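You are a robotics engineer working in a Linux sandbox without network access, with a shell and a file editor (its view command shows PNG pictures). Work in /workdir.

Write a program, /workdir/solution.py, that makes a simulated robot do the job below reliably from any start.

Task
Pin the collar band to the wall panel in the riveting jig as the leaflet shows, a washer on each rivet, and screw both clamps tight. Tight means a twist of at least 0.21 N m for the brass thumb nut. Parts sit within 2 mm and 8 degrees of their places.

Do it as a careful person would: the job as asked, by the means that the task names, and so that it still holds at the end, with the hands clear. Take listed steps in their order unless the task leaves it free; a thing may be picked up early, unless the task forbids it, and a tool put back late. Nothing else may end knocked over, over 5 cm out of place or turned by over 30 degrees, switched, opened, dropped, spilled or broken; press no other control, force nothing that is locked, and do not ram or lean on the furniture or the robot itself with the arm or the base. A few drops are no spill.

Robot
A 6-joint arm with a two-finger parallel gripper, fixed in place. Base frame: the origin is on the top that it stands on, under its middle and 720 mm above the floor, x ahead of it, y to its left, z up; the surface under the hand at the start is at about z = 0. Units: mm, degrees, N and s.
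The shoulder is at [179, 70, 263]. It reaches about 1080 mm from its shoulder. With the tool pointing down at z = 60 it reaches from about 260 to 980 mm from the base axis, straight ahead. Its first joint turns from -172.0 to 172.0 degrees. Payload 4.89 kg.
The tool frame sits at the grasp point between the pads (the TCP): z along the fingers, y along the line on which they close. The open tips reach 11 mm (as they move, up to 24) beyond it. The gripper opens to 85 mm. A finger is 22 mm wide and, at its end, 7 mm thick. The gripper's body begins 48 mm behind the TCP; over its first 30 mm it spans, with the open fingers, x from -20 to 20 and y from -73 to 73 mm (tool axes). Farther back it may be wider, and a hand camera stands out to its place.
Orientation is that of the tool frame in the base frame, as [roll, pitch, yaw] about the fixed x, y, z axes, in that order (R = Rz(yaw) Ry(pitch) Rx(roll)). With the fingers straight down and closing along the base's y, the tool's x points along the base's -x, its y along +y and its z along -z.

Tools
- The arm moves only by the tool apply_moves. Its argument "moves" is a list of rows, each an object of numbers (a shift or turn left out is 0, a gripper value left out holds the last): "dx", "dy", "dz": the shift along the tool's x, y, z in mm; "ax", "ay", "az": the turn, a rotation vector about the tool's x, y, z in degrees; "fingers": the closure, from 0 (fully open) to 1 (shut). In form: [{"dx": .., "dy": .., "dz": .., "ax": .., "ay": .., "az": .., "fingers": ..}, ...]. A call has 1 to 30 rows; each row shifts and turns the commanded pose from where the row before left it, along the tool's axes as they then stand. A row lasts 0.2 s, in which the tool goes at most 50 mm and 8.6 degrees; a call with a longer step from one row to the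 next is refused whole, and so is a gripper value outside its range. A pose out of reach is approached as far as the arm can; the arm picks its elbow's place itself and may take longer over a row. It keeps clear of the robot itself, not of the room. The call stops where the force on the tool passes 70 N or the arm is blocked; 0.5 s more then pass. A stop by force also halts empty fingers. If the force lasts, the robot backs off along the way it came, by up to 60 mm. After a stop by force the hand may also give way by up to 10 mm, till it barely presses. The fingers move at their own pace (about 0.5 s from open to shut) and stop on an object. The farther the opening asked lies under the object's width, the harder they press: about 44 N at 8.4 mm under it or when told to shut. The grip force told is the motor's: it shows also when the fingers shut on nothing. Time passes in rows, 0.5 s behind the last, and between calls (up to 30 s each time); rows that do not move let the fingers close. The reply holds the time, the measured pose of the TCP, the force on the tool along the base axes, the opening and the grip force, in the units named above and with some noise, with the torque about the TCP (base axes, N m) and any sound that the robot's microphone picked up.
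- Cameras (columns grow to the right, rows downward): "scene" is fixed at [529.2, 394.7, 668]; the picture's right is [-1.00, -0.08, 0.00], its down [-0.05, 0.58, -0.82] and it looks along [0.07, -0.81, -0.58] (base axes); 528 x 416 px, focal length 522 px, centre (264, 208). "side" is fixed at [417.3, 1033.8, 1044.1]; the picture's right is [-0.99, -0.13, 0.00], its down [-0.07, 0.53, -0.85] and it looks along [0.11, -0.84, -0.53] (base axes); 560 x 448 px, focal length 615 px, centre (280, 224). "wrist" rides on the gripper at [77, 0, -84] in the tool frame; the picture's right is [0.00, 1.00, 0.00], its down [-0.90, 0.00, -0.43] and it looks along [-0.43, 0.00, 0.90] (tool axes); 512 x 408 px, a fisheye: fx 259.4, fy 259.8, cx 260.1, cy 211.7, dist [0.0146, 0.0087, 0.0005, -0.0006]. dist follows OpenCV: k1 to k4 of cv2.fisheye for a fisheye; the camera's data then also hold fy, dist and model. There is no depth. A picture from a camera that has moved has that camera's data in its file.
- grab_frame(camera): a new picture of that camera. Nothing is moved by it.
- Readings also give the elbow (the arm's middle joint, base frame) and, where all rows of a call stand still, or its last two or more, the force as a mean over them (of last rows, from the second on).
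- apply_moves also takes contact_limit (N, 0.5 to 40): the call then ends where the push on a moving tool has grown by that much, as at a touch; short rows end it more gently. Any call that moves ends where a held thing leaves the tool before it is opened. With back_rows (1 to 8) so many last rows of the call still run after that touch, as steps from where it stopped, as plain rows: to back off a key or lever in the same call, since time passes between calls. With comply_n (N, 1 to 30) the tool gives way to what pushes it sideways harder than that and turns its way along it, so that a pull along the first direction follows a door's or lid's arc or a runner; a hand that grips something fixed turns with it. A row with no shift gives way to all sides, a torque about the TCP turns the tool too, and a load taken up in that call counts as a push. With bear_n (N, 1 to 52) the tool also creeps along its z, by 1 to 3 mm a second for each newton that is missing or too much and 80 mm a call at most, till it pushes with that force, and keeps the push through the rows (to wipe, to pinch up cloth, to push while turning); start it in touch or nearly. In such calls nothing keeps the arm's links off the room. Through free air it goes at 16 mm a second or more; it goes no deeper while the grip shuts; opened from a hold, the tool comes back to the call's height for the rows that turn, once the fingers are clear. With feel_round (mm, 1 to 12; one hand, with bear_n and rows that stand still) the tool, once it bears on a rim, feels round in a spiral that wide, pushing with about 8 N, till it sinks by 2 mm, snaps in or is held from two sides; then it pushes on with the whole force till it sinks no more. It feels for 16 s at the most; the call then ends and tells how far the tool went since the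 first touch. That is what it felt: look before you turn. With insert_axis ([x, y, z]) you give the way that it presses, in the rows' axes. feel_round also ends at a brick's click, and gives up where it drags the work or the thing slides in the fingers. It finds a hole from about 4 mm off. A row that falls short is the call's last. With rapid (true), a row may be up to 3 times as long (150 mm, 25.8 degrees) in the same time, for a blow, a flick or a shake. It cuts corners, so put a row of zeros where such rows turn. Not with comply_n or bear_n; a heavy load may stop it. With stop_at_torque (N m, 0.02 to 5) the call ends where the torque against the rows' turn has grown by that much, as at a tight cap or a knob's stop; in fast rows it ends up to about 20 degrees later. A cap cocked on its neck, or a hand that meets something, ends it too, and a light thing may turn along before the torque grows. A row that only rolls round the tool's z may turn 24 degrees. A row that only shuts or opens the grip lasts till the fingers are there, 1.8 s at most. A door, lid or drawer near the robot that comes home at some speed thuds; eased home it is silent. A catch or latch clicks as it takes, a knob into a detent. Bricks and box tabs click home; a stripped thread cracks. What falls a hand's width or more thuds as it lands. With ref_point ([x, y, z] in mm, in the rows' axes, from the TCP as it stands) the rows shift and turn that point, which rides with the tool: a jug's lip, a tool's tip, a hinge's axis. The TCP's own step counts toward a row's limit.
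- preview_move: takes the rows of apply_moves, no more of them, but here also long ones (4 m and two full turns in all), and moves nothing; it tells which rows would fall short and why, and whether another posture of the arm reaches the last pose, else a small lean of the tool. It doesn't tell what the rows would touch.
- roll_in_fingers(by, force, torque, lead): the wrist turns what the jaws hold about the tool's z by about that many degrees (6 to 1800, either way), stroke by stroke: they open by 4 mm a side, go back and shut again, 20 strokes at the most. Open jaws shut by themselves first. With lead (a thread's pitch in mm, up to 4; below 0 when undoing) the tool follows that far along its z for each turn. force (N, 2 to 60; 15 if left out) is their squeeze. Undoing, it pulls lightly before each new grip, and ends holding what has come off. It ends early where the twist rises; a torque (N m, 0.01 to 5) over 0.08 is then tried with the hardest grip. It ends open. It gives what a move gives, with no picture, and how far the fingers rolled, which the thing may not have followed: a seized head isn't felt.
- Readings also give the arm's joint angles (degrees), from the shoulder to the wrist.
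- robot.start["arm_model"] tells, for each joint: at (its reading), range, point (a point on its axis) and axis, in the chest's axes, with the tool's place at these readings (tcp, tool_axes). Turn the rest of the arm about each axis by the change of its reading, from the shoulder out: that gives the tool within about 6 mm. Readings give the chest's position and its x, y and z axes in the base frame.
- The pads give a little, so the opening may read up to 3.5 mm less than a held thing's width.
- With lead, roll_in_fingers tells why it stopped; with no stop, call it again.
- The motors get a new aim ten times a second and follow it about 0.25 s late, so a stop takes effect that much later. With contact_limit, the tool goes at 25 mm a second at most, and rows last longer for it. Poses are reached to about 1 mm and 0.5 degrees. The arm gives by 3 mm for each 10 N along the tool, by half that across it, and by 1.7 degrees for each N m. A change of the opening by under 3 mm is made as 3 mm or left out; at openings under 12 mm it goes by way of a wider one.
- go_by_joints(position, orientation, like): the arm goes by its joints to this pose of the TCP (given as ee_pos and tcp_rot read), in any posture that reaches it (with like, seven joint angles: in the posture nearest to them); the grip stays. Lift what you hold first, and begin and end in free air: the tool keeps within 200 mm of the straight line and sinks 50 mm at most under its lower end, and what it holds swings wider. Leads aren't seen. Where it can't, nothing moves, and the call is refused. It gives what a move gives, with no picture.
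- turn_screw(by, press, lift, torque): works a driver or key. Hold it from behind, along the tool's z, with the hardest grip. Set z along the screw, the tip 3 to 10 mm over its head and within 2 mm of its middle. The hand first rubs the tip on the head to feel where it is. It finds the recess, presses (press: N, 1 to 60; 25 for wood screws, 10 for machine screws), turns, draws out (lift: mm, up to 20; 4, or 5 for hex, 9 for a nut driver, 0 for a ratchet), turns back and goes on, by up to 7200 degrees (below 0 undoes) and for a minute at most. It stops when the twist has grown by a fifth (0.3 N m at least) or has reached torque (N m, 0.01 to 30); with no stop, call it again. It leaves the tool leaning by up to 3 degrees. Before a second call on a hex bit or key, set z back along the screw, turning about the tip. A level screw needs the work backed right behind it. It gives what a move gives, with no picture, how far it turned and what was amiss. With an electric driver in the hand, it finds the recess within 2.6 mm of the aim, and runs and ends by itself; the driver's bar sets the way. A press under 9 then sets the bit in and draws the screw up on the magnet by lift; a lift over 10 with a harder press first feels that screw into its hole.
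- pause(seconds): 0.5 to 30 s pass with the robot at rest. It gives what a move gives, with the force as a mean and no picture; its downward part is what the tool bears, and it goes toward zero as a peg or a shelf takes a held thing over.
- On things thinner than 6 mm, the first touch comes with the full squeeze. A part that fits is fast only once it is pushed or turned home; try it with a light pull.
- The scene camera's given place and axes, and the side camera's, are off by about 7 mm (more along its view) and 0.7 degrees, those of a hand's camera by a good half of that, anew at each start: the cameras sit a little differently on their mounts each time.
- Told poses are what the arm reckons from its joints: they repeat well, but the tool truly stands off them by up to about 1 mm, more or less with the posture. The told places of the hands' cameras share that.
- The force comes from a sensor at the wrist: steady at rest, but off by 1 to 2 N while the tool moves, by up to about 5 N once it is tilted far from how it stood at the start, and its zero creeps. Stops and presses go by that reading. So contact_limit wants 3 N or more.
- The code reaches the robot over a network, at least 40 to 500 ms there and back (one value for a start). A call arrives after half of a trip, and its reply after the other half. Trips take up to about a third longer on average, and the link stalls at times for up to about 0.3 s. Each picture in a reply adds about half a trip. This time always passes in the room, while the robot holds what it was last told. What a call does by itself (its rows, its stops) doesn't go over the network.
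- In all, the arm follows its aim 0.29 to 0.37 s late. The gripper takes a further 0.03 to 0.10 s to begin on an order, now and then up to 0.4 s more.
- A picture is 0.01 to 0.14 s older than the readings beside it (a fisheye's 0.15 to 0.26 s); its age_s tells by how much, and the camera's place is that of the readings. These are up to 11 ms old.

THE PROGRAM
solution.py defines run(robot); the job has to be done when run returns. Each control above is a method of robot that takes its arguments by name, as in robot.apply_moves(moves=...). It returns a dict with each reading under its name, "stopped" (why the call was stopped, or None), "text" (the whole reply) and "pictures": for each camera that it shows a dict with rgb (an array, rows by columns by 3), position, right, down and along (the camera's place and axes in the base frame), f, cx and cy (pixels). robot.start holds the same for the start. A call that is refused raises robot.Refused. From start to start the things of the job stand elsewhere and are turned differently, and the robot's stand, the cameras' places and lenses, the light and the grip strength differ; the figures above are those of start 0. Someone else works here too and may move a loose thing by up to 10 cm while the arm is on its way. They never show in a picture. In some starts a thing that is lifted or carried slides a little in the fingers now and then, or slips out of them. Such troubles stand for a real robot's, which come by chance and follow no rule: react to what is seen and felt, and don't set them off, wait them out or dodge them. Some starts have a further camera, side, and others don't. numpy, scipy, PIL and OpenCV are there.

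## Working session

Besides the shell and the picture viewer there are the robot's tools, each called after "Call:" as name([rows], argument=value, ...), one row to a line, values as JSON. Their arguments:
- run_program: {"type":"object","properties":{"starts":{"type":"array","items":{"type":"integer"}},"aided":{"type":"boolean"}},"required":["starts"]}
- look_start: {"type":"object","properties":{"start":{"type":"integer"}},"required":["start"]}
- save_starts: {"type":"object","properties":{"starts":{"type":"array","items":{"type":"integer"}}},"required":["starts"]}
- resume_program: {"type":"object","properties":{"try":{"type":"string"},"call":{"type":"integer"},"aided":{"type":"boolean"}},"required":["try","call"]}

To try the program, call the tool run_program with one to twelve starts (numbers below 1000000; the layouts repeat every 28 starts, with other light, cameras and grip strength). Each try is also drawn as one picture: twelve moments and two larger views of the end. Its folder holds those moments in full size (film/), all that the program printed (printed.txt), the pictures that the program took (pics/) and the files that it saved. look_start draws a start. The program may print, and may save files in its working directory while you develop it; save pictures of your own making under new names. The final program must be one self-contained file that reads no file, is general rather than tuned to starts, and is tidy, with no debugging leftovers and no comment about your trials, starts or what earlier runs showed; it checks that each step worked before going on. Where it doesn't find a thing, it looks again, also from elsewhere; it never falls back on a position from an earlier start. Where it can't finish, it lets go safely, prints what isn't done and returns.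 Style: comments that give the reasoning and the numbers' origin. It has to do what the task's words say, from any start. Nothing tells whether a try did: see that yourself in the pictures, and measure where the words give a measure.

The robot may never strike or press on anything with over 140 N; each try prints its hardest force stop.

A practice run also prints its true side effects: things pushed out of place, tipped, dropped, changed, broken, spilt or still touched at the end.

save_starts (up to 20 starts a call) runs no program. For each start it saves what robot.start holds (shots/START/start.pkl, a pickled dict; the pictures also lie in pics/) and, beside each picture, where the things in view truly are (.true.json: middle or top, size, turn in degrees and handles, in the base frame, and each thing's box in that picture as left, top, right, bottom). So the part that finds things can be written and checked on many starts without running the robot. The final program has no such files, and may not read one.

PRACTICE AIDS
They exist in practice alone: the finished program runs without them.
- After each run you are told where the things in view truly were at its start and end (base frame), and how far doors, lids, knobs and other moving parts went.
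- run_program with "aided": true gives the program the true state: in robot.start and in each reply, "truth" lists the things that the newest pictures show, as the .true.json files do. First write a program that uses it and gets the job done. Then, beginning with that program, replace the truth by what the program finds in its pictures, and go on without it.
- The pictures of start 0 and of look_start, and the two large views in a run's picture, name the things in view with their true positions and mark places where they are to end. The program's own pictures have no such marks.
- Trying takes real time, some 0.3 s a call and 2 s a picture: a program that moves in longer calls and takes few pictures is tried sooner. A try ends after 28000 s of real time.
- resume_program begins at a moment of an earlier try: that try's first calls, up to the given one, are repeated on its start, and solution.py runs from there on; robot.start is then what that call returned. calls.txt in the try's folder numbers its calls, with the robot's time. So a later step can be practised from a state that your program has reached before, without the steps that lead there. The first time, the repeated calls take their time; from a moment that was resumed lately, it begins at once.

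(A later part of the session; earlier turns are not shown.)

```bash
cd /workdir; ls runs/004_start9 runs/004_start9/* | head -80; head -c 2500 runs/004_start9/printed.txt; head -20 runs/004_start9/calls.txt; python3 - <<'E'
import pickle,cv2,numpy as np,glob
d='runs/004_start9/'
f=glob.glob(d+'**/leaf0.pkl',recursive=True);print(f)
d=f[0][:-9]
L=lambda n:cv2.resize(pickle.load(open(d+n+'.pkl','rb'))['rgb'][:,:,::-1],None,fx=2,fy=2,interpolation=cv2.INTER_CUBIC)
cv2.imwrite('v/a.png',np.vstack([np.hstack([L('leaf1'),L('leaf2')])[:650],np.hstack([L('leaf3'),L('leaf4')])[:650]]))
cv2.imwrite('v/b.png',np.vstack([np.hstack([L('leaf7'),L('leaf6')])[:650],np.hstack([L('leaf8'),L('leaf9')])[:650]]))
E
```

```text
runs/004_start9/calls.txt
runs/004_start9/film.png
runs/004_start9/leaf0.pkl
runs/004_start9/leaf1.pkl
runs/004_start9/leaf2.pkl
runs/004_start9/leaf3.pkl
runs/004_start9/leaf4.pkl
runs/004_start9/leaf5.pkl
runs/004_start9/leaf6.pkl
runs/004_start9/leaf7.pkl
runs/004_start9/leaf8.pkl
runs/004_start9/leaf9.pkl
runs/004_start9/printed.txt
runs/004_start9/solution.py
runs/004_start9/top0.pkl
runs/004_start9/top1.pkl
runs/004_start9/top2.pkl
runs/004_start9/top3.pkl
runs/004_start9/top4.pkl
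runs/004_start9/top5.pkl
runs/004_start9/top6.pkl
runs/004_start9/top7.pkl

runs/004_start9:
calls.txt
film
film.png
leaf0.pkl
leaf1.pkl
leaf2.pkl
leaf3.pkl
leaf4.pkl
leaf5.pkl
leaf6.pkl
leaf7.pkl
leaf8.pkl
leaf9.pkl
pics
printed.txt
solution.py
top0.pkl
top1.pkl
top2.pkl
top3.pkl
top4.pkl
top5.pkl
top6.pkl
top7.pkl

runs/004_start9/film:
00_0s.png
01_7s.png
02_12s.png
03_17s.png
04_24s.png
05_29s.png
06_29s.png
07_35s.png
08_41s.png
09_46s.png
10_51s.png
11_51s.png

runs/004_start9/pics:
000_scene.json
000_scene.png
000_side.json
000_side.png
000_wrist.json
000_wrist.png
005_wrist.json
005_wrist.png
007_wrist.json
007_wrist.png
010_wrist.json
010_wrist.png
012_wrist.json
012_wrist.png
014_wrist.json
014_wrist.png
dict_keys(['stopped', 'text', 'time', 'ee_pos', 'tcp_rot', 'contact_force', 'torque', 'finger_gap', 'grasp_force', 'joint angles', 'elbow', 'chest position', 'chest axes', 'truth', 'pictures', 'arm_model']) ['Refused', 'start']
go [ 293. -442.  250.] -> [292.6, -442.4, 249.5] [179.9, 0.0, -179.9] None [] [-77.8, 5.6, 0.0, 114.1, 119.6, 90.0, -77.9]
time: 2.6
ee_pos: [292.6, -442.4, 249.5]
tcp_rot: [179.9, 0.0, -179.9]
contact_force: [0.1, 0.4, 0.2]
torque: [-0.05, 0.0, 0.01]
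finger_gap: 85.3
grasp_force: 0.0
joint angles: [-77.8, 5.6, 0.0, 114.1, 119.6, 90.0, -77.9]
elbow: [76.0, -39.0, 686.0]
joints allow a turn about the tool's z of: [250.0, -90.0]
chest position: [0.0, 0.0, 263.0]
chest axes: [[1.0, -0.0001, 0.0], [0.0001, 1.0, 0.0], [0.0, 0.0, 1.0]]
go [ 373. -242.  250.] -> [373.7, -241.0, 250.0] [-179.5, 34.7, 179.9] None [] [-80.5, -21.9, 0.0, 146.2, 131.5, 55.9, -78.0]
go [ 453. -142.  170.] -> [453.0, -141.5, 171.3] [179.8, 35.1, 180.0] None [] [-56.7, -0.4, 0.0, 155.0, 175.5, 61.2, -51.3]
go [573.   8. 200.] -> [571.9, 8.6, 200.4] [179.8, 35.1, 180.0] None [] [-19.9, 9.2, 0.0, 140.7, 183.3, 78.5, -16.5]
go [573. -92. 200.] -> [572.6, -92.7, 200.1] [179.8, 35.1, 179.9] None [] [-34.4, 9.4, 0.0, 139.1, 178.5, 70.9, -29.2]
go [ 573. -192.  200.] -> [574.0, -191.8, 200.1] [179.9, 35.0, 179.8] None [] [-45.6, 12.1, 0.0, 133.7, 171.8, 65.8, -39.8]
go [ 573. -292.  200.] -> [572.6, -292.1, 200.8] [-179.7, 35.0, -179.7] None [] [-54.4, 16.6, 0.0, 125.5, 164.4, 62.3, -49.0]
go [ 528. -192.  120.] -> [527.9, -191.4, 120.0] [-179.6, 35.1, -179.7] None [] [-50.7, 22.5, 0.0, 142.5, 189.1, 63.8, -45.2]
go [528. -92. 120.] -> [528.3, -92.7, 120.7] [179.6, 34.8, 179.7] None [] [-38.8, 21.8, 0.0, 147.9, 198.0, 68.8, -33.3]
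go [528.   8. 120.] -> [527.6, 8.5, 119.5] [-180.0, 35.2, 179.9] None [] [-22.6, 23.7, 0.0, 149.7, 206.6, 77.2, -18.7]
go [483. -32.  65.] -> [483.0, -31.9, 65.5] [179.9, 35.1, -180.0] None [] [-34.4, 39.4, 0.0, 156.0, 225.5, 70.9, -29.3]
go [ 483. -252.   65.] -> [483.1, -252.7, 65.4] [-179.9, 35.0, -179.8] None [] [-62.3, 32.1, 0.0, 142.8, 192.8, 59.5, -57.5]
go [ 293. -272.  200.] -> [294.0, -271.2, 199.7] [179.9, 0.2, 179.7] None [] [-71.3, -10.7, 0.0, 138.2, 127.5, 89.8, -71.0]
go [ 343. -142.  120.] -> [341.8, -142.0, 119.6] [-179.9, -0.5, -179.9] None [] [-51.4, -4.3, 0.0, 150.2, 145.7, 90.5, -51.5]
go [ 343. -142.   60.] -> [343.4, -142.3, 60.3] [179.8, 0.2, -179.9] None [] [-52.0, 11.1, 0.0, 153.4, 164.5, 89.7, -52.1]
go [ 303. -432.  1 2.6 s apply_moves
2 4.9 s apply_moves
3 6.7 s apply_moves
4 7.2 s grab_frame
5 9.4 s apply_moves
6 9.8 s grab_frame
7 11.8 s apply_moves
8 12.2 s grab_frame
9 14.3 s apply_moves
10 14.7 s grab_frame
11 16.6 s apply_moves
12 17.0 s grab_frame
13 19.1 s apply_moves
14 19.5 s grab_frame
15 21.3 s apply_moves
16 21.8 s grab_frame
17 23.6 s apply_moves
18 24.0 s grab_frame
19 25.6 s apply_moves
20 26.0 s grab_frame
['runs/004_start9/leaf0.pkl']
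```

View /workdir/v/a.png

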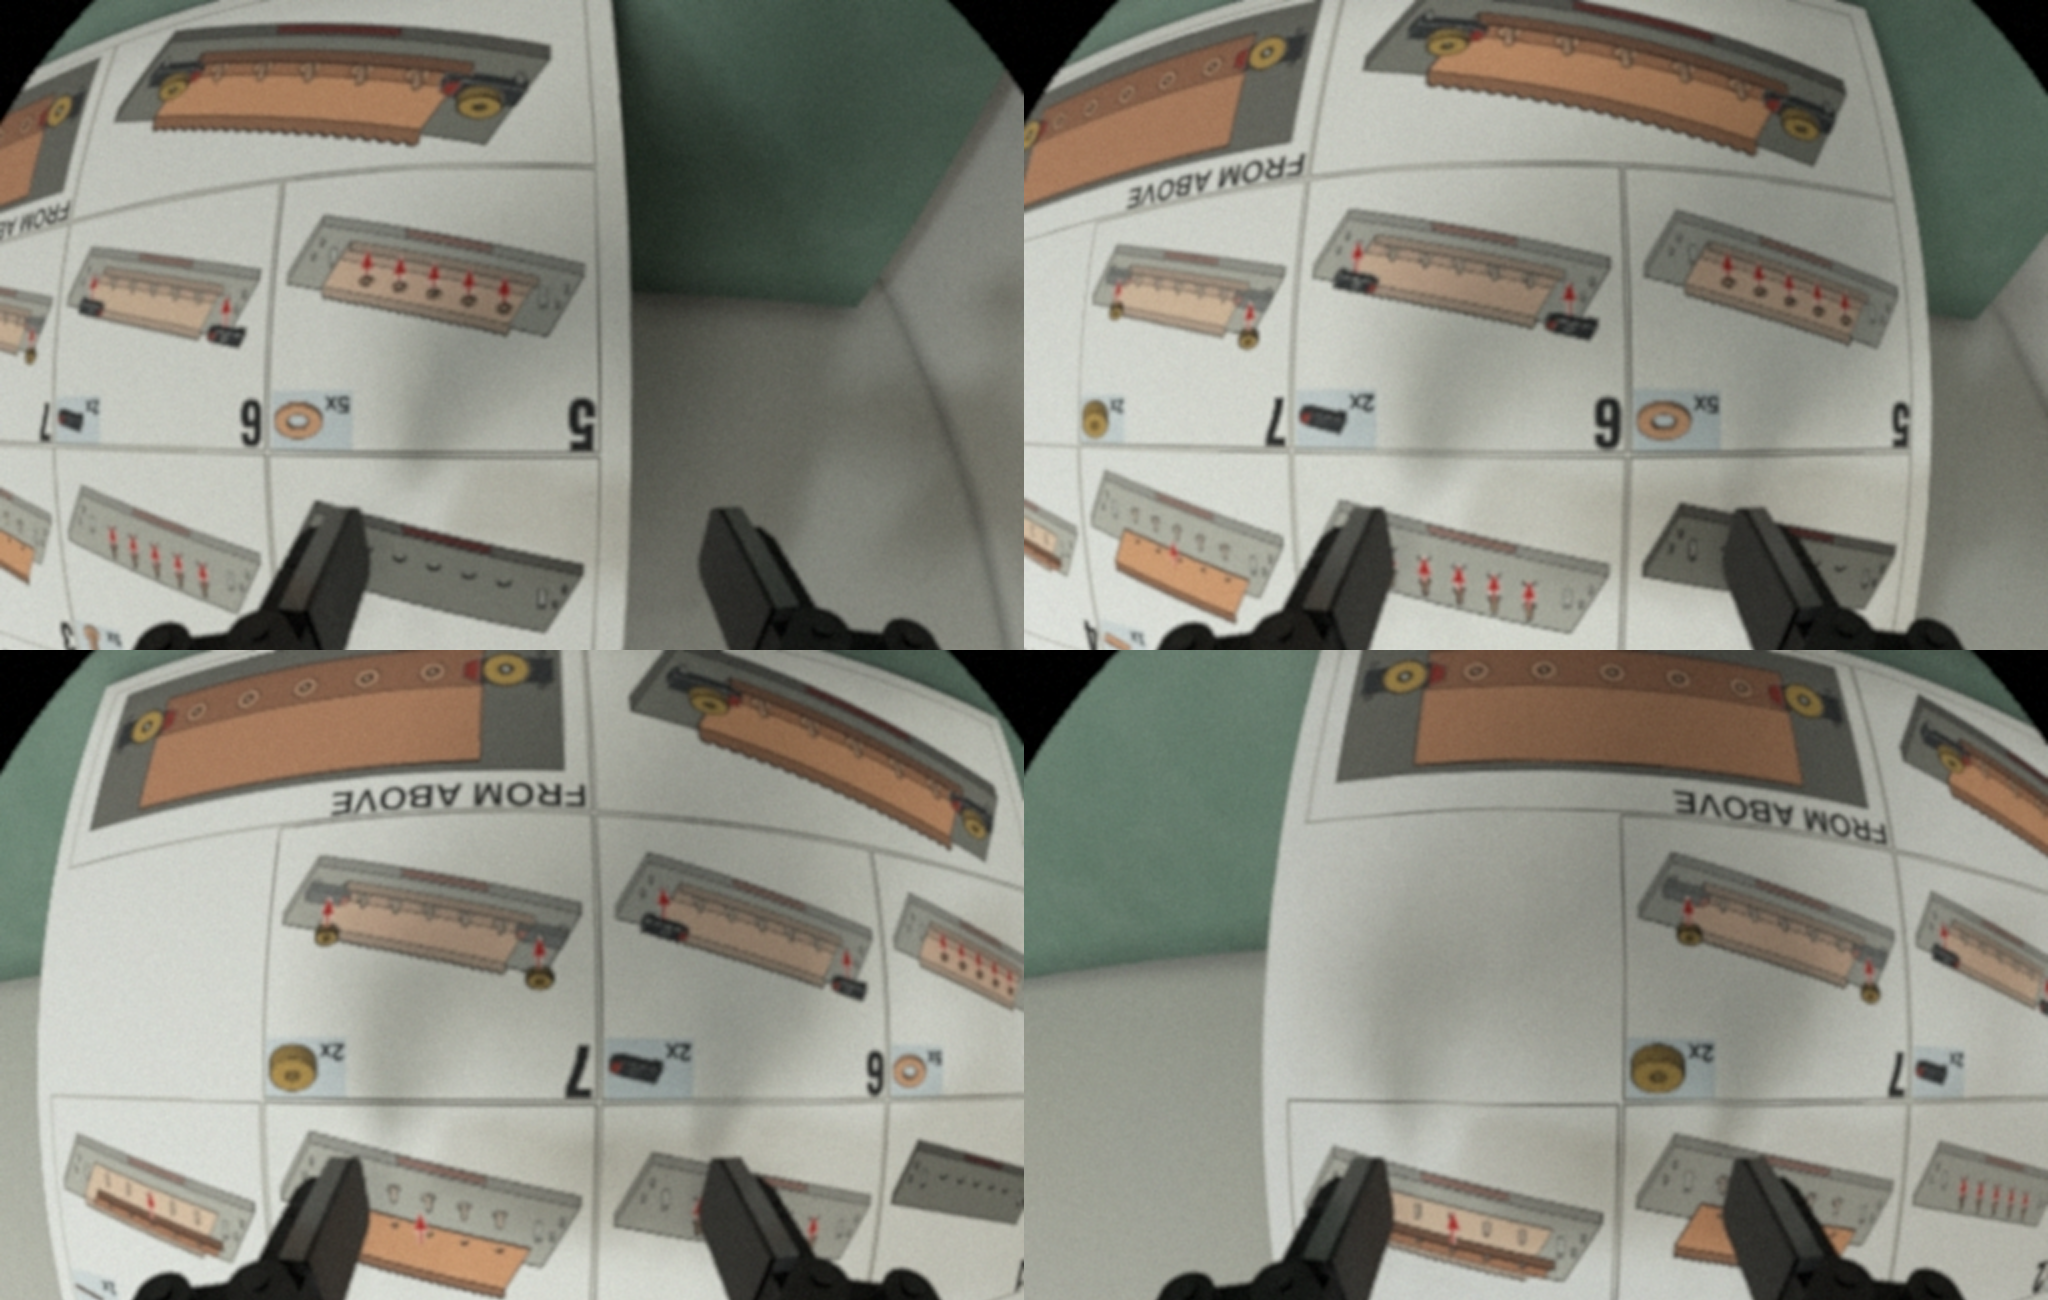

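View /workdir/v/b.png

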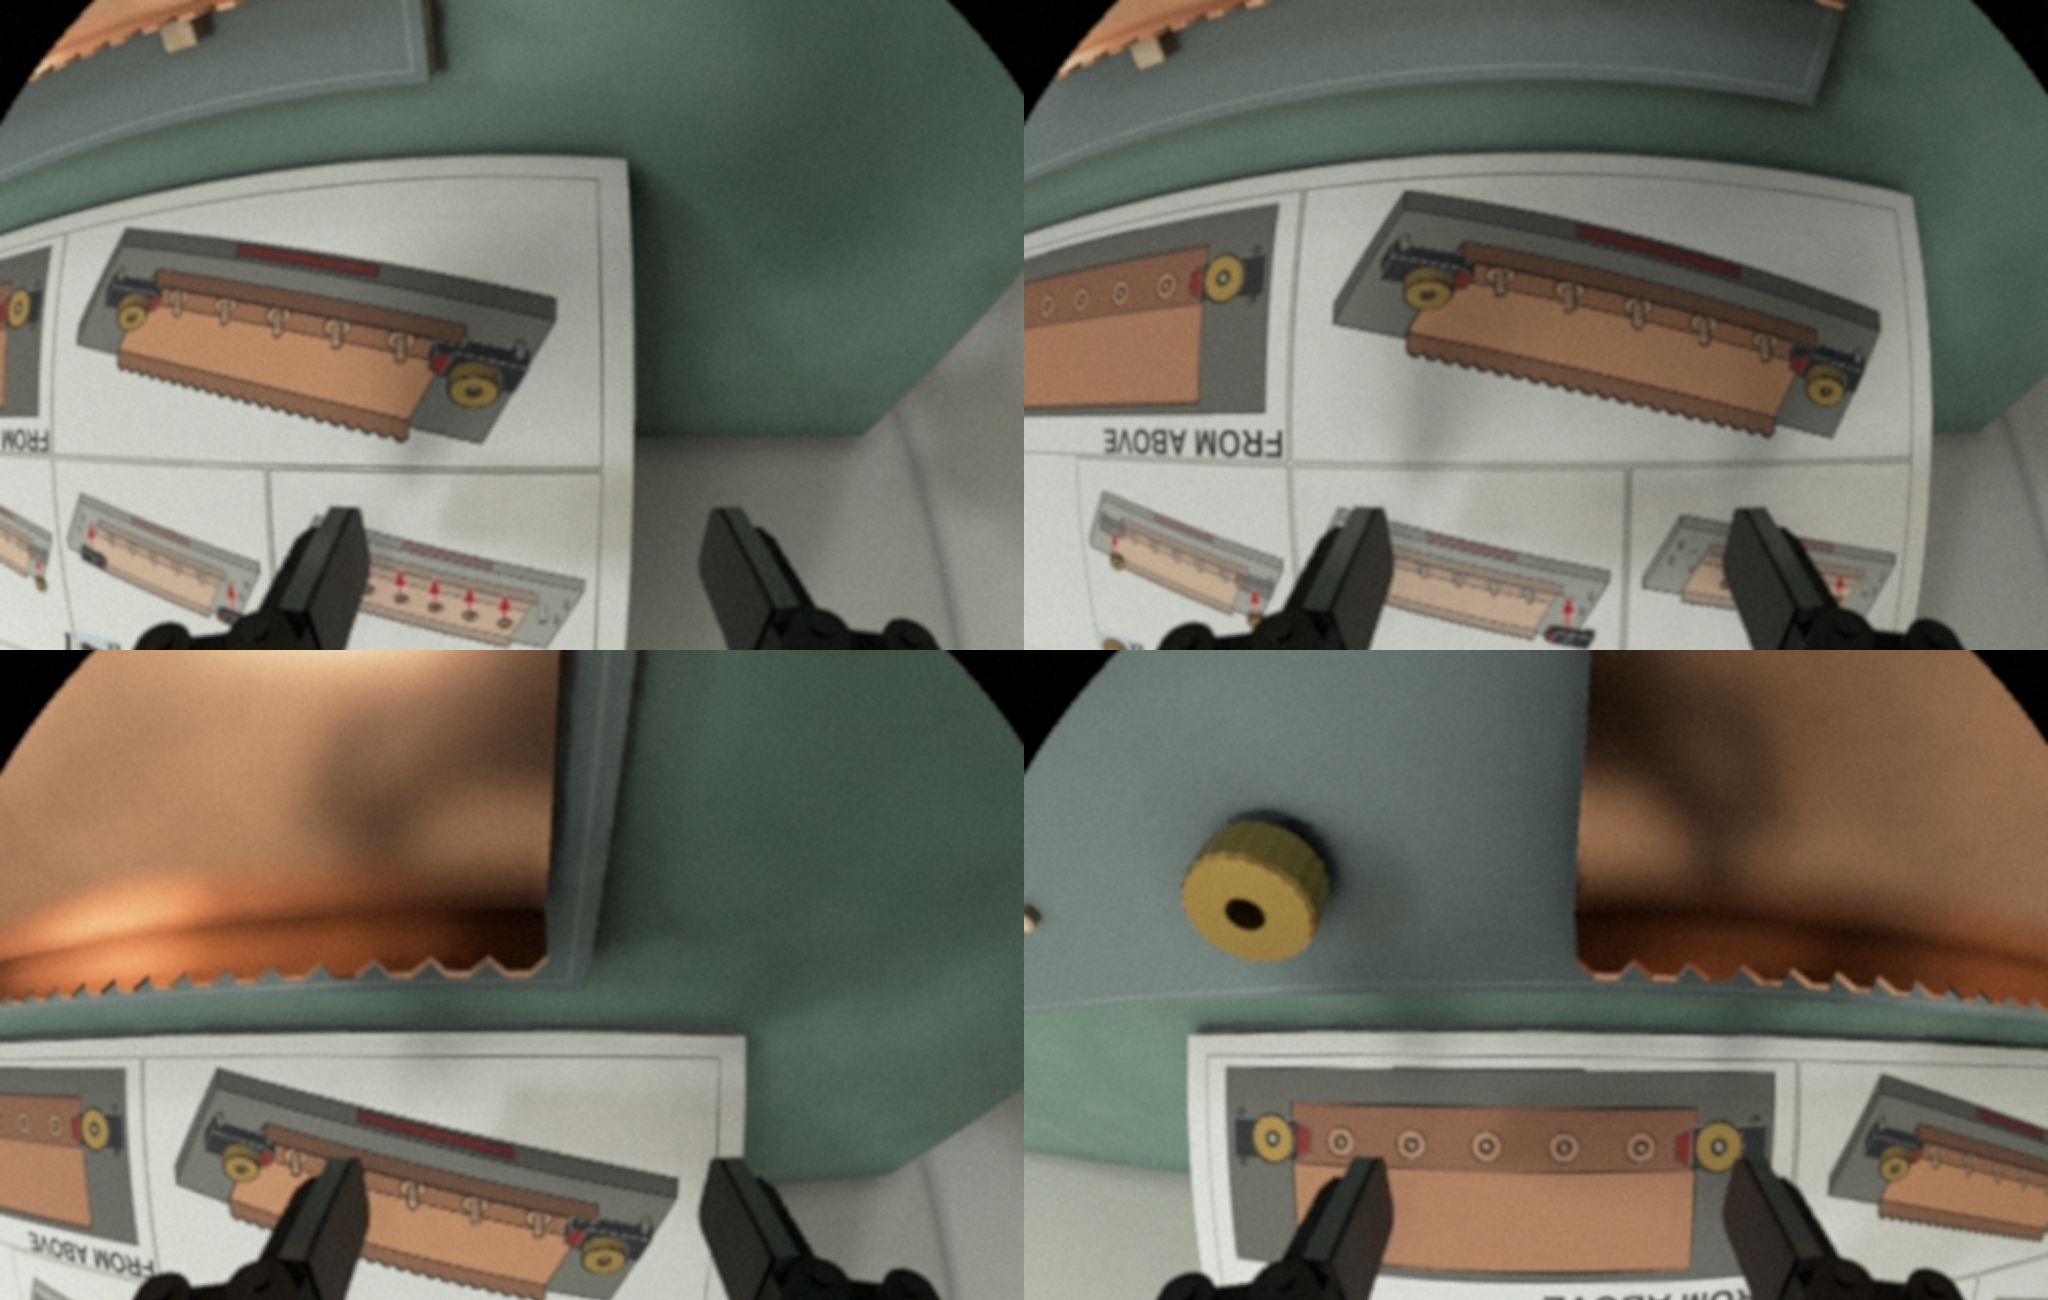

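```bash
cd /workdir; python3 - <<'E'
import pickle,cv2,numpy as np,glob
d='runs/004_start9/'
L=lambda n:cv2.resize(pickle.load(open(d+n+'.pkl','rb'))['rgb'][:,:,::-1],None,fx=2,fy=2,interpolation=cv2.INTER_CUBIC)
cv2.imwrite('v/a.png',np.vstack([np.hstack([L('top0'),L('top1')])[:650],np.hstack([L('top2'),L('top3')])[:650]]))
cv2.imwrite('v/b.png',np.vstack([np.hstack([L('top4'),L('top5')])[:650],np.hstack([L('top6'),L('top7')])[:650]]))
E
```

```text
(no output)
```

View /workdir/v/a.png

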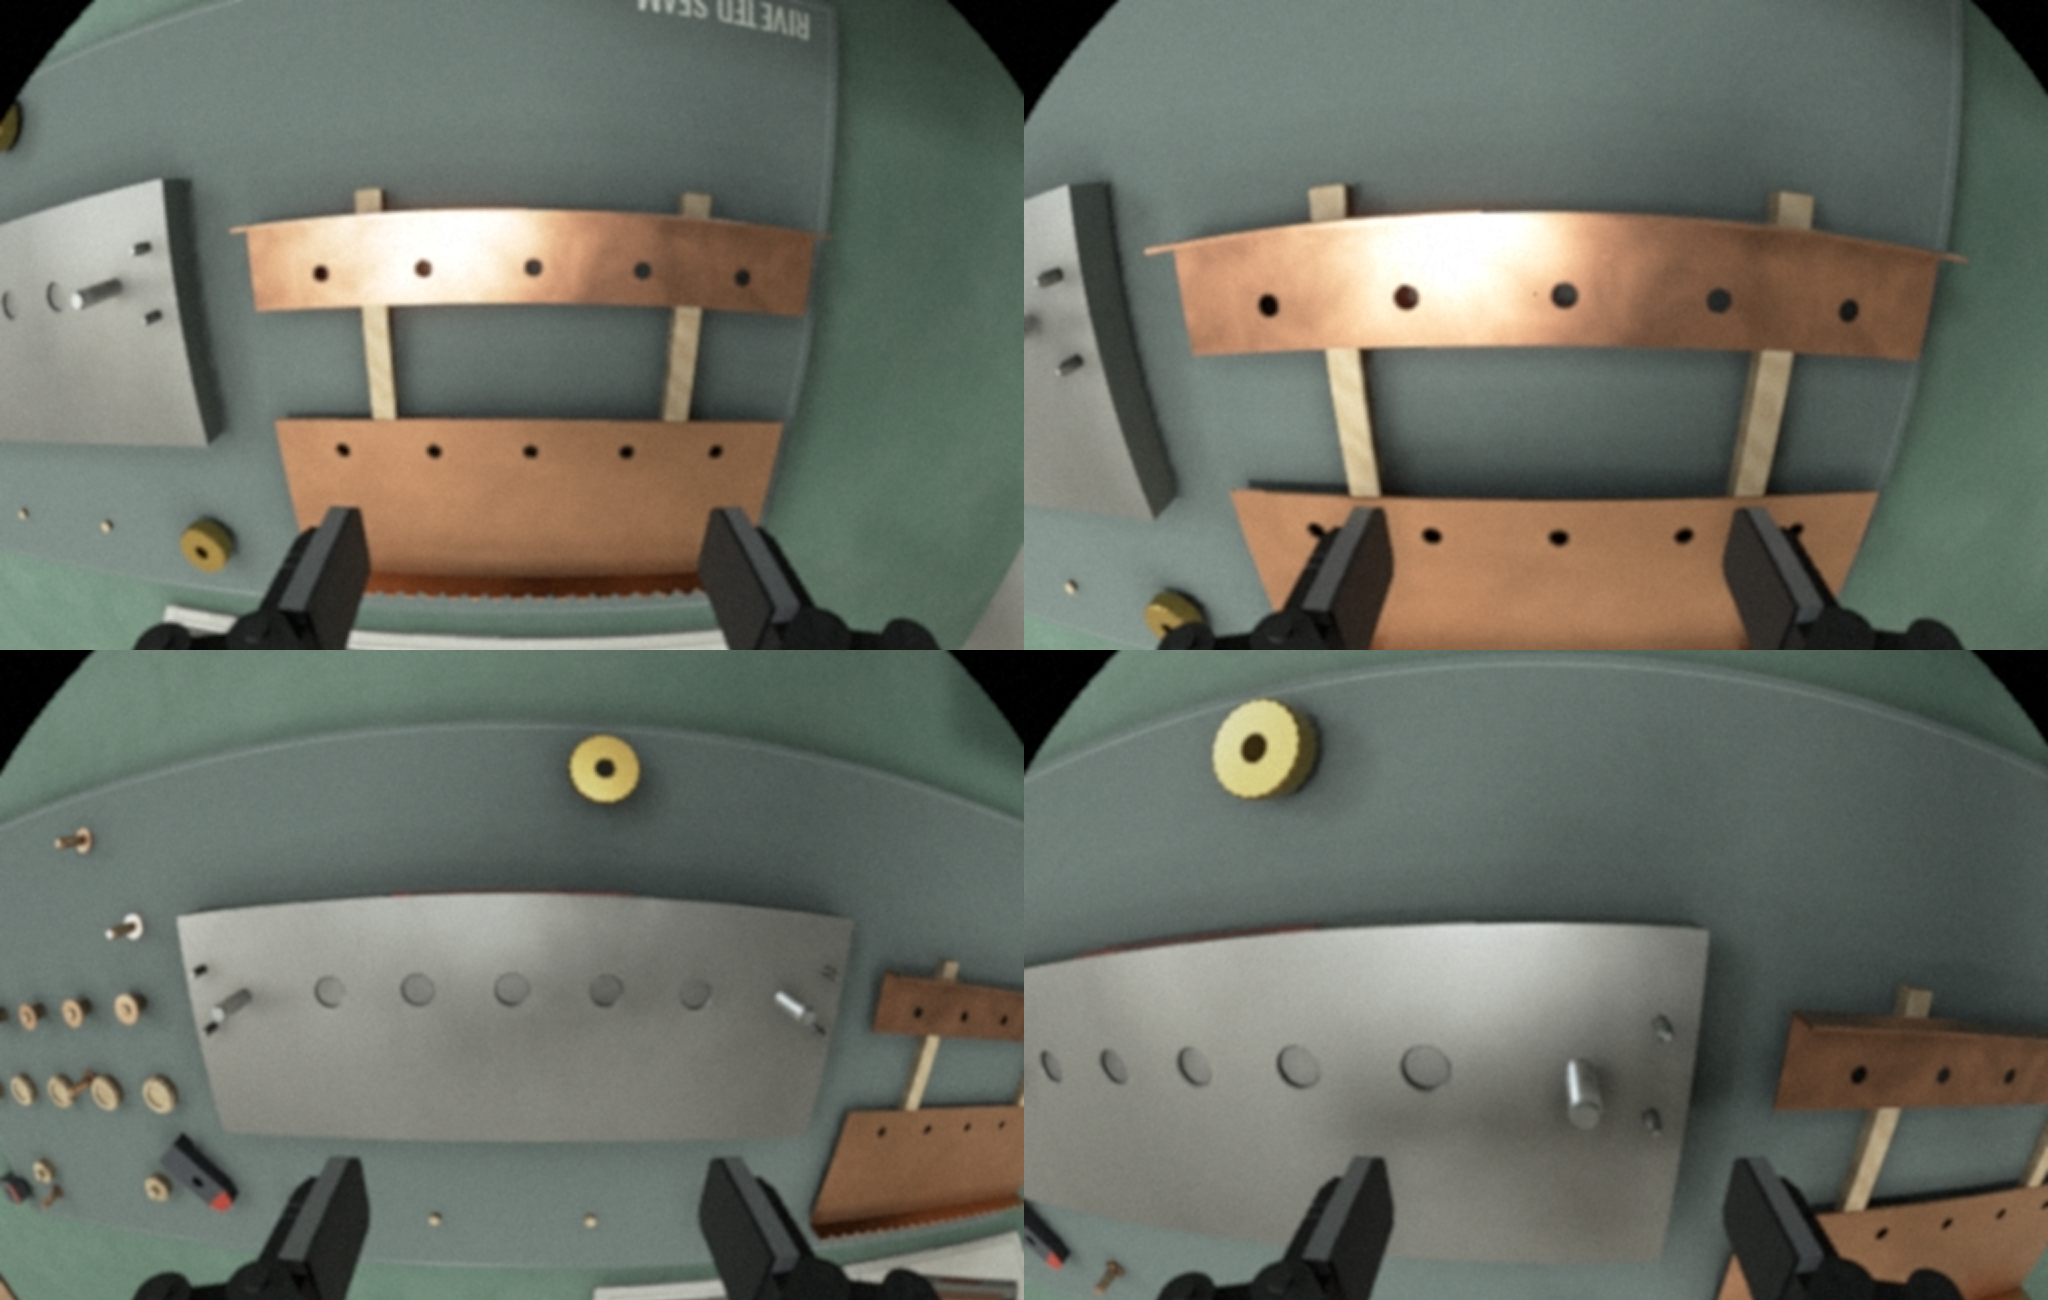

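View /workdir/v/b.png

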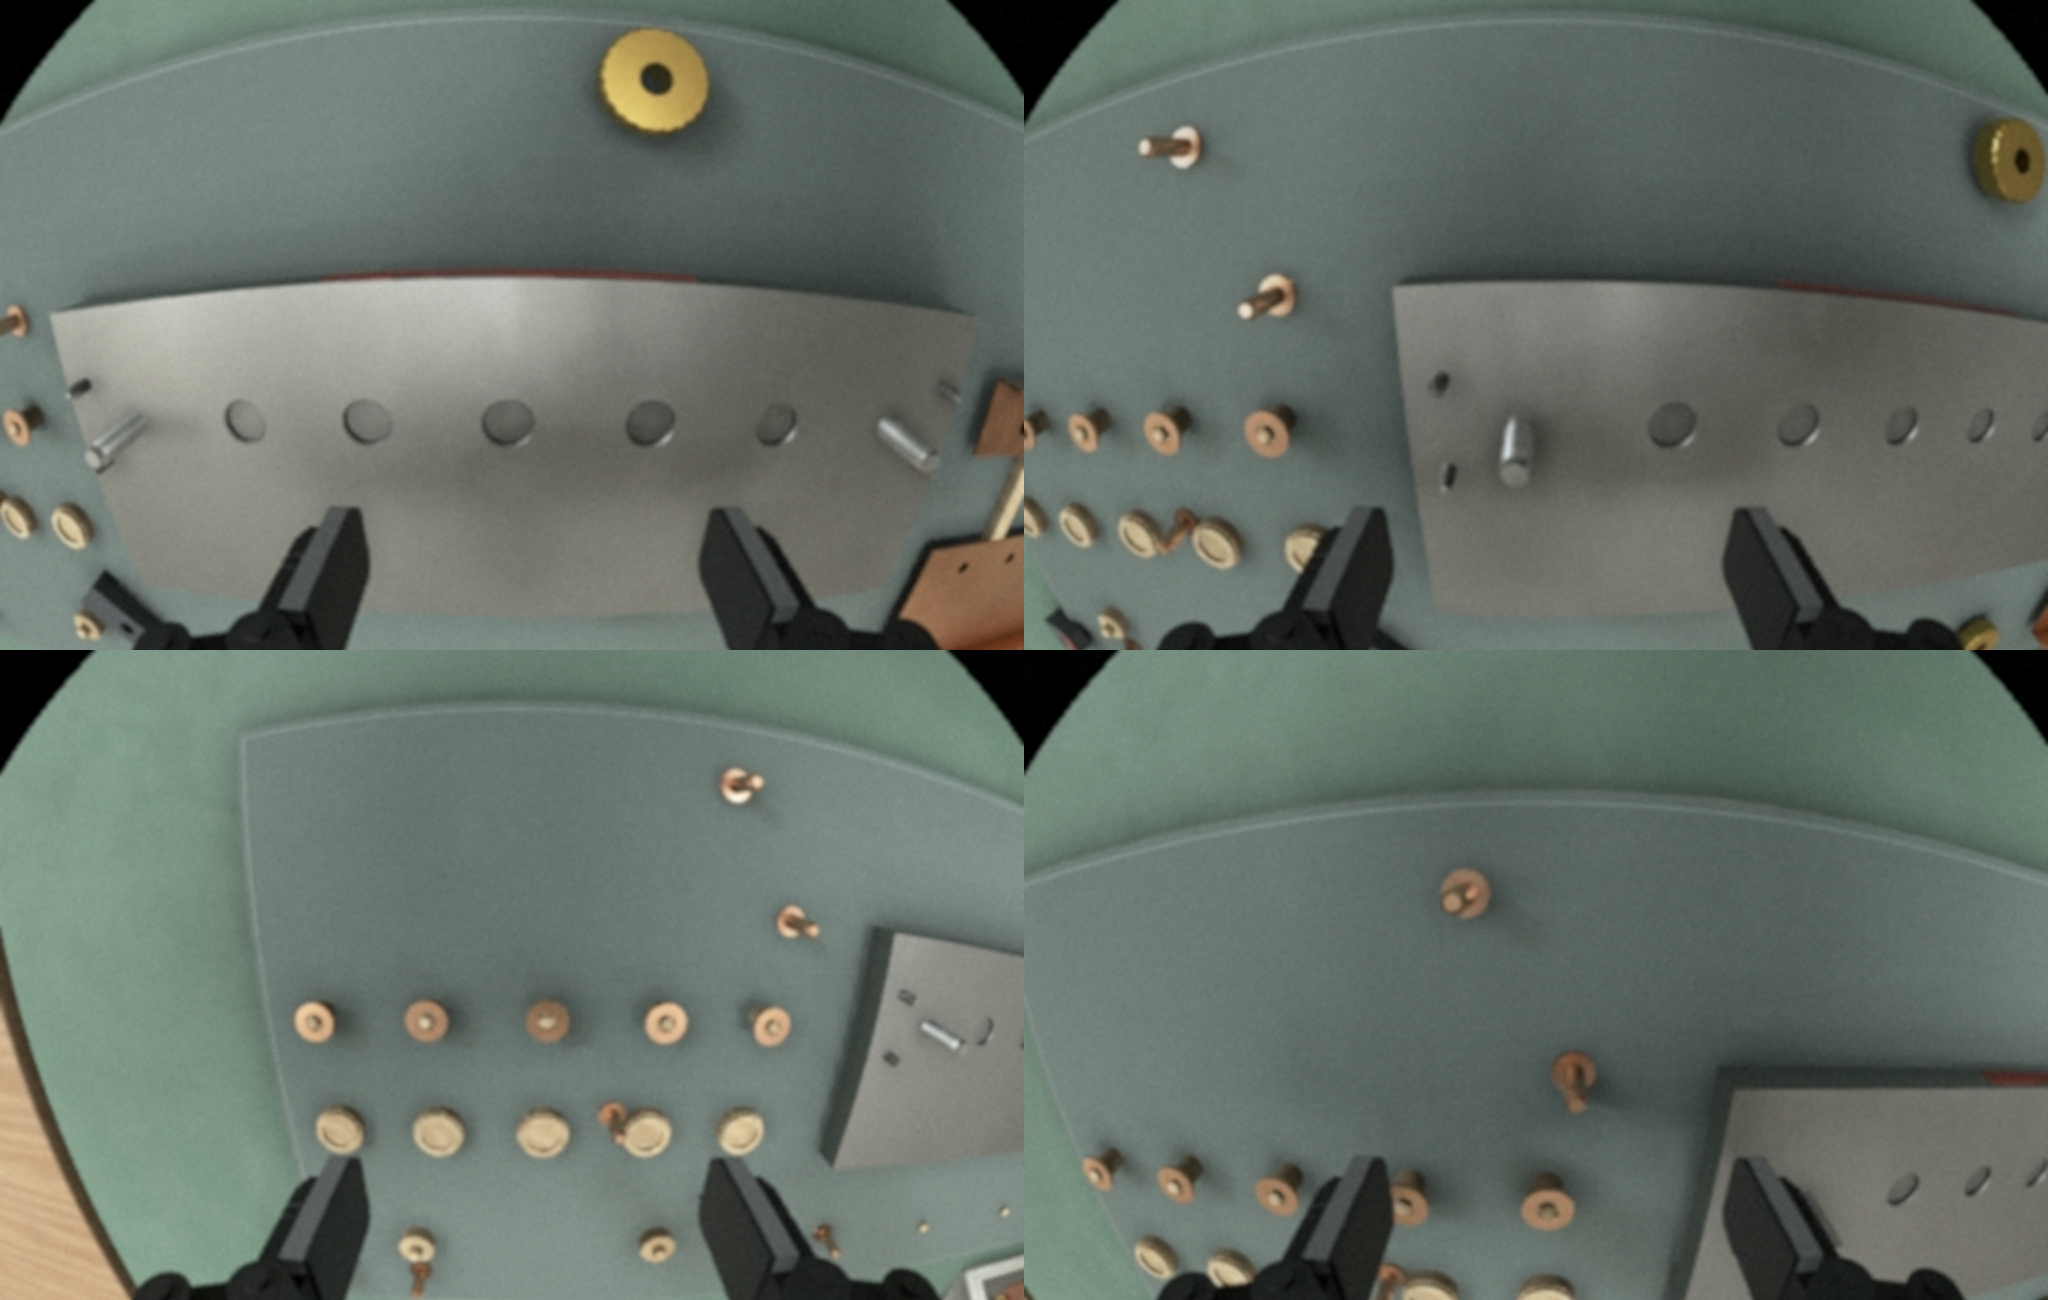

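```bash
cd /workdir
cat > solution.py <<'E'
import numpy as np, cv2, pickle
from scipy.spatial.transform import Rotation as Rot
def Rof(r): return Rot.from_euler('xyz', r['tcp_rot'], degrees=True).as_matrix()
class A:
    def __init__(s, robot):
        s.robot=robot; s.r=robot.start
    def go(s,p,R,fingers=None,still=0,**kw):
        p0=np.array(s.r['ee_pos']);R0=Rof(s.r)
        rv=Rot.from_matrix(R0.T@R).as_rotvec()
        n=int(max(1,np.ceil(np.linalg.norm(p-p0)/45),np.ceil(np.degrees(np.linalg.norm(rv))/8)))
        rows=[];Rc=R0
        for i in range(n):
            d=Rc.T@(p-p0)/n; a=np.degrees(rv/n)
            row=dict(dx=d[0],dy=d[1],dz=d[2],ax=a[0],ay=a[1],az=a[2])
            if fingers is not None: row['fingers']=fingers
            rows.append({k:float(v) for k,v in row.items()}); Rc=Rc@Rot.from_rotvec(rv/n).as_matrix()
        rows+=[{}]*still
        for i in range(0,len(rows),30):
            s.r=s.robot.apply_moves(moves=rows[i:i+30],**kw)
        s.err('go',p,R)
        return s.r
    def err(s,t,p,R):
        print(t,np.round(np.array(s.r['ee_pos'])-p,1),np.round(Rot.from_matrix(Rof(s.r)@R.T).as_rotvec(degrees=True),2),s.r['stopped'],s.r['finger_gap'],s.r['contact_force'],s.r['time'])
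def run(robot):
    a=A(robot)
    p=[t for t in robot.start['truth'] if 'panel' in t['name']][0]
    an=np.radians(p['yaw']);B=Rot.from_euler('z',an).as_matrix();o=np.array(p['centre'][:2]+[0])
    W=lambda u,v,z:o+B@np.array([u,v,z])
    def down(deg,pitch=0):
        return B@Rot.from_euler('z',deg,degrees=True).as_matrix()@np.diag([1.,-1,-1])@Rot.from_euler('y',pitch,degrees=True).as_matrix()
    R=down(-90)
    P=W(300,-100,150)
    a.go(P,R)
    for i in range(2):
        a.r=robot.pause(seconds=1);a.err('pause',P,R)
    for i in range(2):
        a.r=robot.apply_moves(moves=[{}]);a.err('zero',P,R)
    for i in range(4): a.go(P,R)
    for i in range(6):
        a.r=robot.apply_moves(moves=[{'dx':0.2}]);a.err('dx.2',P,R)
    for i in range(4):
        a.r=robot.apply_moves(moves=[{'dy':1}]);a.err('dy1',P,R)
    for i in range(4):
        a.r=robot.apply_moves(moves=[{'dz':5}]);a.err('dz5',P,R)
    for i in range(3):
        a.r=robot.apply_moves(moves=[{'dz':20},{}]);a.err('dz20',P,R)
    for i in range(3):
        a.r=robot.apply_moves(moves=[{'dz':-20}],contact_limit=5);a.err('dz-20c',P,R)
    P=W(200,-100,120)
    for i in range(4): a.go(P,R,still=2)
    for f in [0.2,0.4,0.5,0.6,0.7,0.8,0.85,0.9,0.95,1,0.9,0.8,0.5,0]:
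        a.r=robot.apply_moves(moves=[{'fingers':f}]);a.err('f%.2f'%f,P,R)
    print(robot.preview_move(moves=[{'dx':-700}]))
E
```

```text
(no output)
```

Call:
run_program(starts=[37], aided=true)

```text
start 37: the program ran to its end; ended at 56 s after 48 calls; force stops 0; side effects: none; picture: runs/005_start37/film.png
truly, at the start (base frame, mm): toothed wall panel middle [393.0, -142.0, 28.0], turned -90.0 degrees; lipped collar band middle [286.0, -142.0, 27.0], turned -90.0 degrees; flat-head rivet middle [438.0, -801.0, 23.0], turned -28.0 degrees; copper washer middle [290.0, -645.0, 25.0], turned -90.0 degrees; flat-head rivet middle [419.0, -570.0, 23.0], turned 149.0 degrees; copper washer middle [290.0, -691.0, 25.0], turned -90.0 degrees; flat-head rivet middle [337.0, -706.0, 23.0], turned -174.0 degrees; copper washer middle [290.0, -737.0, 25.0], turned -90.0 degrees; flat-head rivet middle [248.0, -638.0, 23.0], turned 48.0 degrees; copper washer middle [290.0, -783.0, 25.0], turned -90.0 degrees; flat-head rivet middle [197.0, -667.0, 23.0], turned 19.0 degrees; copper washer middle [290.0, -829.0, 25.0], turned -90.0 degrees; strap clamp middle [400.0, -632.0, 18.0], turned -142.0 degrees; strap clamp middle [443.0, -867.0, 14.0], turned -75.0 degrees; brass thumb nut middle [193.0, -404.0, 20.0], turned 120.0 degrees; brass thumb nut middle [425.0, -313.0, 20.0], turned -127.0 degrees
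truly, at the end (base frame, mm): toothed wall panel middle [393.0, -142.0, 28.0], turned -90.0 degrees; lipped collar band middle [286.0, -142.0, 27.0], turned -90.0 degrees; flat-head rivet middle [438.0, -801.0, 23.0], turned -28.0 degrees; copper washer middle [290.0, -645.0, 25.0], turned -90.0 degrees; flat-head rivet middle [419.0, -570.0, 23.0], turned 149.0 degrees; copper washer middle [290.0, -691.0, 25.0], turned -90.0 degrees; flat-head rivet middle [337.0, -706.0, 23.0], turned -174.0 degrees; copper washer middle [290.0, -737.0, 25.0], turned -90.0 degrees; flat-head rivet middle [248.0, -638.0, 23.0], turned 48.0 degrees; copper washer middle [290.0, -783.0, 25.0], turned -90.0 degrees; flat-head rivet middle [197.0, -667.0, 23.0], turned 19.0 degrees; copper washer middle [290.0, -829.0, 25.0], turned -90.0 degrees; strap clamp middle [400.0, -632.0, 18.0], turned -142.0 degrees; strap clamp middle [443.0, -867.0, 14.0], turned -75.0 degrees; brass thumb nut middle [193.0, -404.0, 20.0], turned 120.0 degrees; brass thumb nut middle [425.0, -313.0, 20.0], turned -127.0 degrees
reaches the last pose from here)', 'would fall short': 'row 1 (row 1: joint 3 at its end (1 is at the shoulder); short by 78.0 mm and 0.0 degrees; no clear posture reaches the last pose from here)', 'truth': [{'name': 'toothed wall panel', 'centre': [393.0, -142.0, 28.0], 'size': [220.0, 83.0, 16.0], 'yaw': -90.0, 'tilt': 0, 'foot_top_z': [20.0, 37.0]}, {'name': 'lipped collar band', 'centre': [286.0, -142.0, 27.0], 'size': [220.0, 34.0, 14.0], 'yaw': -90.0, 'tilt': 0, 'foot_top_z': [20.0, 34.0]}, {'name': 'flat-head rivet', 'centre': [438.0, -801.0, 23.0], 'size': [12.0, 12.0, 21.0], 'yaw': -28.0, 'tilt': 0, 'foot_top_z': [12.0, 33.0]}, {'name': 'copper washer', 'centre': [290.0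, -645.0, 25.0], 'size': [17.0, 17.0, 2.0], 'yaw': -90.0, 'tilt': 0, 'foot_top_z': [24.0, 26.0]}, {'name': 'flat-head rivet', 'centre': [419.0, -570.0, 23.0], 'size': [12.0, 12.0, 21.0], 'yaw': 149.0, 'tilt': 0, 'foot_top_z': [12.0, 33.0]}, {'name': 'copper washer', 'centre': [290.0, -691.0, 25.0], 'size': [17.0, 17.0, 2.0], 'yaw': -90.0, 'tilt': 0, 'foot_top_z': [24.0, 26.0]}, {'name': 'flat-head rivet', 'centre': [337.0, -706.0, 23.0], 'size': [12.0, 12.0, 21.0], 'yaw': -174.0, 'tilt': 0, 'foot_top_z': [12.0, 33.0]}, {'name': 'copper washer', 'centre': [290.0, -737.0, 25.0], 'size': [17.0, 17.0, 2.0], 'yaw': -90.0, 'tilt': 0, 'foot_top_z': [24.0, 26.0]}, {'name': 'flat-head rivet', 'centre': [248.0, -638.0, 23.0], 'size': [12.0, 12.0, 21.0], 'yaw': 48.0, 'tilt': 0, 'foot_top_z': [12.0, 33.0]}, {'name': 'copper washer', 'centre': [290.0, -783.0, 25.0], 'size': [17.0, 17.0, 2.0], 'yaw': -90.0, 'tilt': 0, 'foot_top_z': [24.0, 26.0]}, {'name': 'flat-head rivet', 'centre': [197.0, -667.0, 23.0], 'size': [12.0, 12.0, 21.0], 'yaw': 19.0, 'tilt': 0, 'foot_top_z': [12.0, 33.0]}, {'name': 'copper washer', 'centre': [290.0, -829.0, 25.0], 'size': [17.0, 17.0, 2.0], 'yaw': -90.0, 'tilt': 0, 'foot_top_z': [24.0, 26.0]}, {'name': 'strap clamp', 'centre': [400.0, -632.0, 18.0], 'size': [52.0, 22.0, 14.0], 'yaw': -142.0, 'tilt': 3, 'foot_top_z': [10.0, 26.0]}, {'name': 'strap clamp', 'centre': [443.0, -867.0, 14.0], 'size': [52.0, 22.0, 14.0], 'yaw': -75.0, 'tilt': 16, 'foot_top_z': [0.0, 29.0]}, {'name': 'brass thumb nut', 'centre': [193.0, -404.0, 20.0], 'size': [28.0, 28.0, 15.0], 'yaw': 120.0, 'tilt': 0, 'foot_top_z': [12.0, 27.0]}, {'name': 'brass thumb nut', 'centre': [425.0, -313.0, 20.0], 'size': [28.0, 28.0, 15.0], 'yaw': -127.0, 'tilt': 0, 'foot_top_z': [12.0, 27.0]}], 'pictures':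 {}}
```

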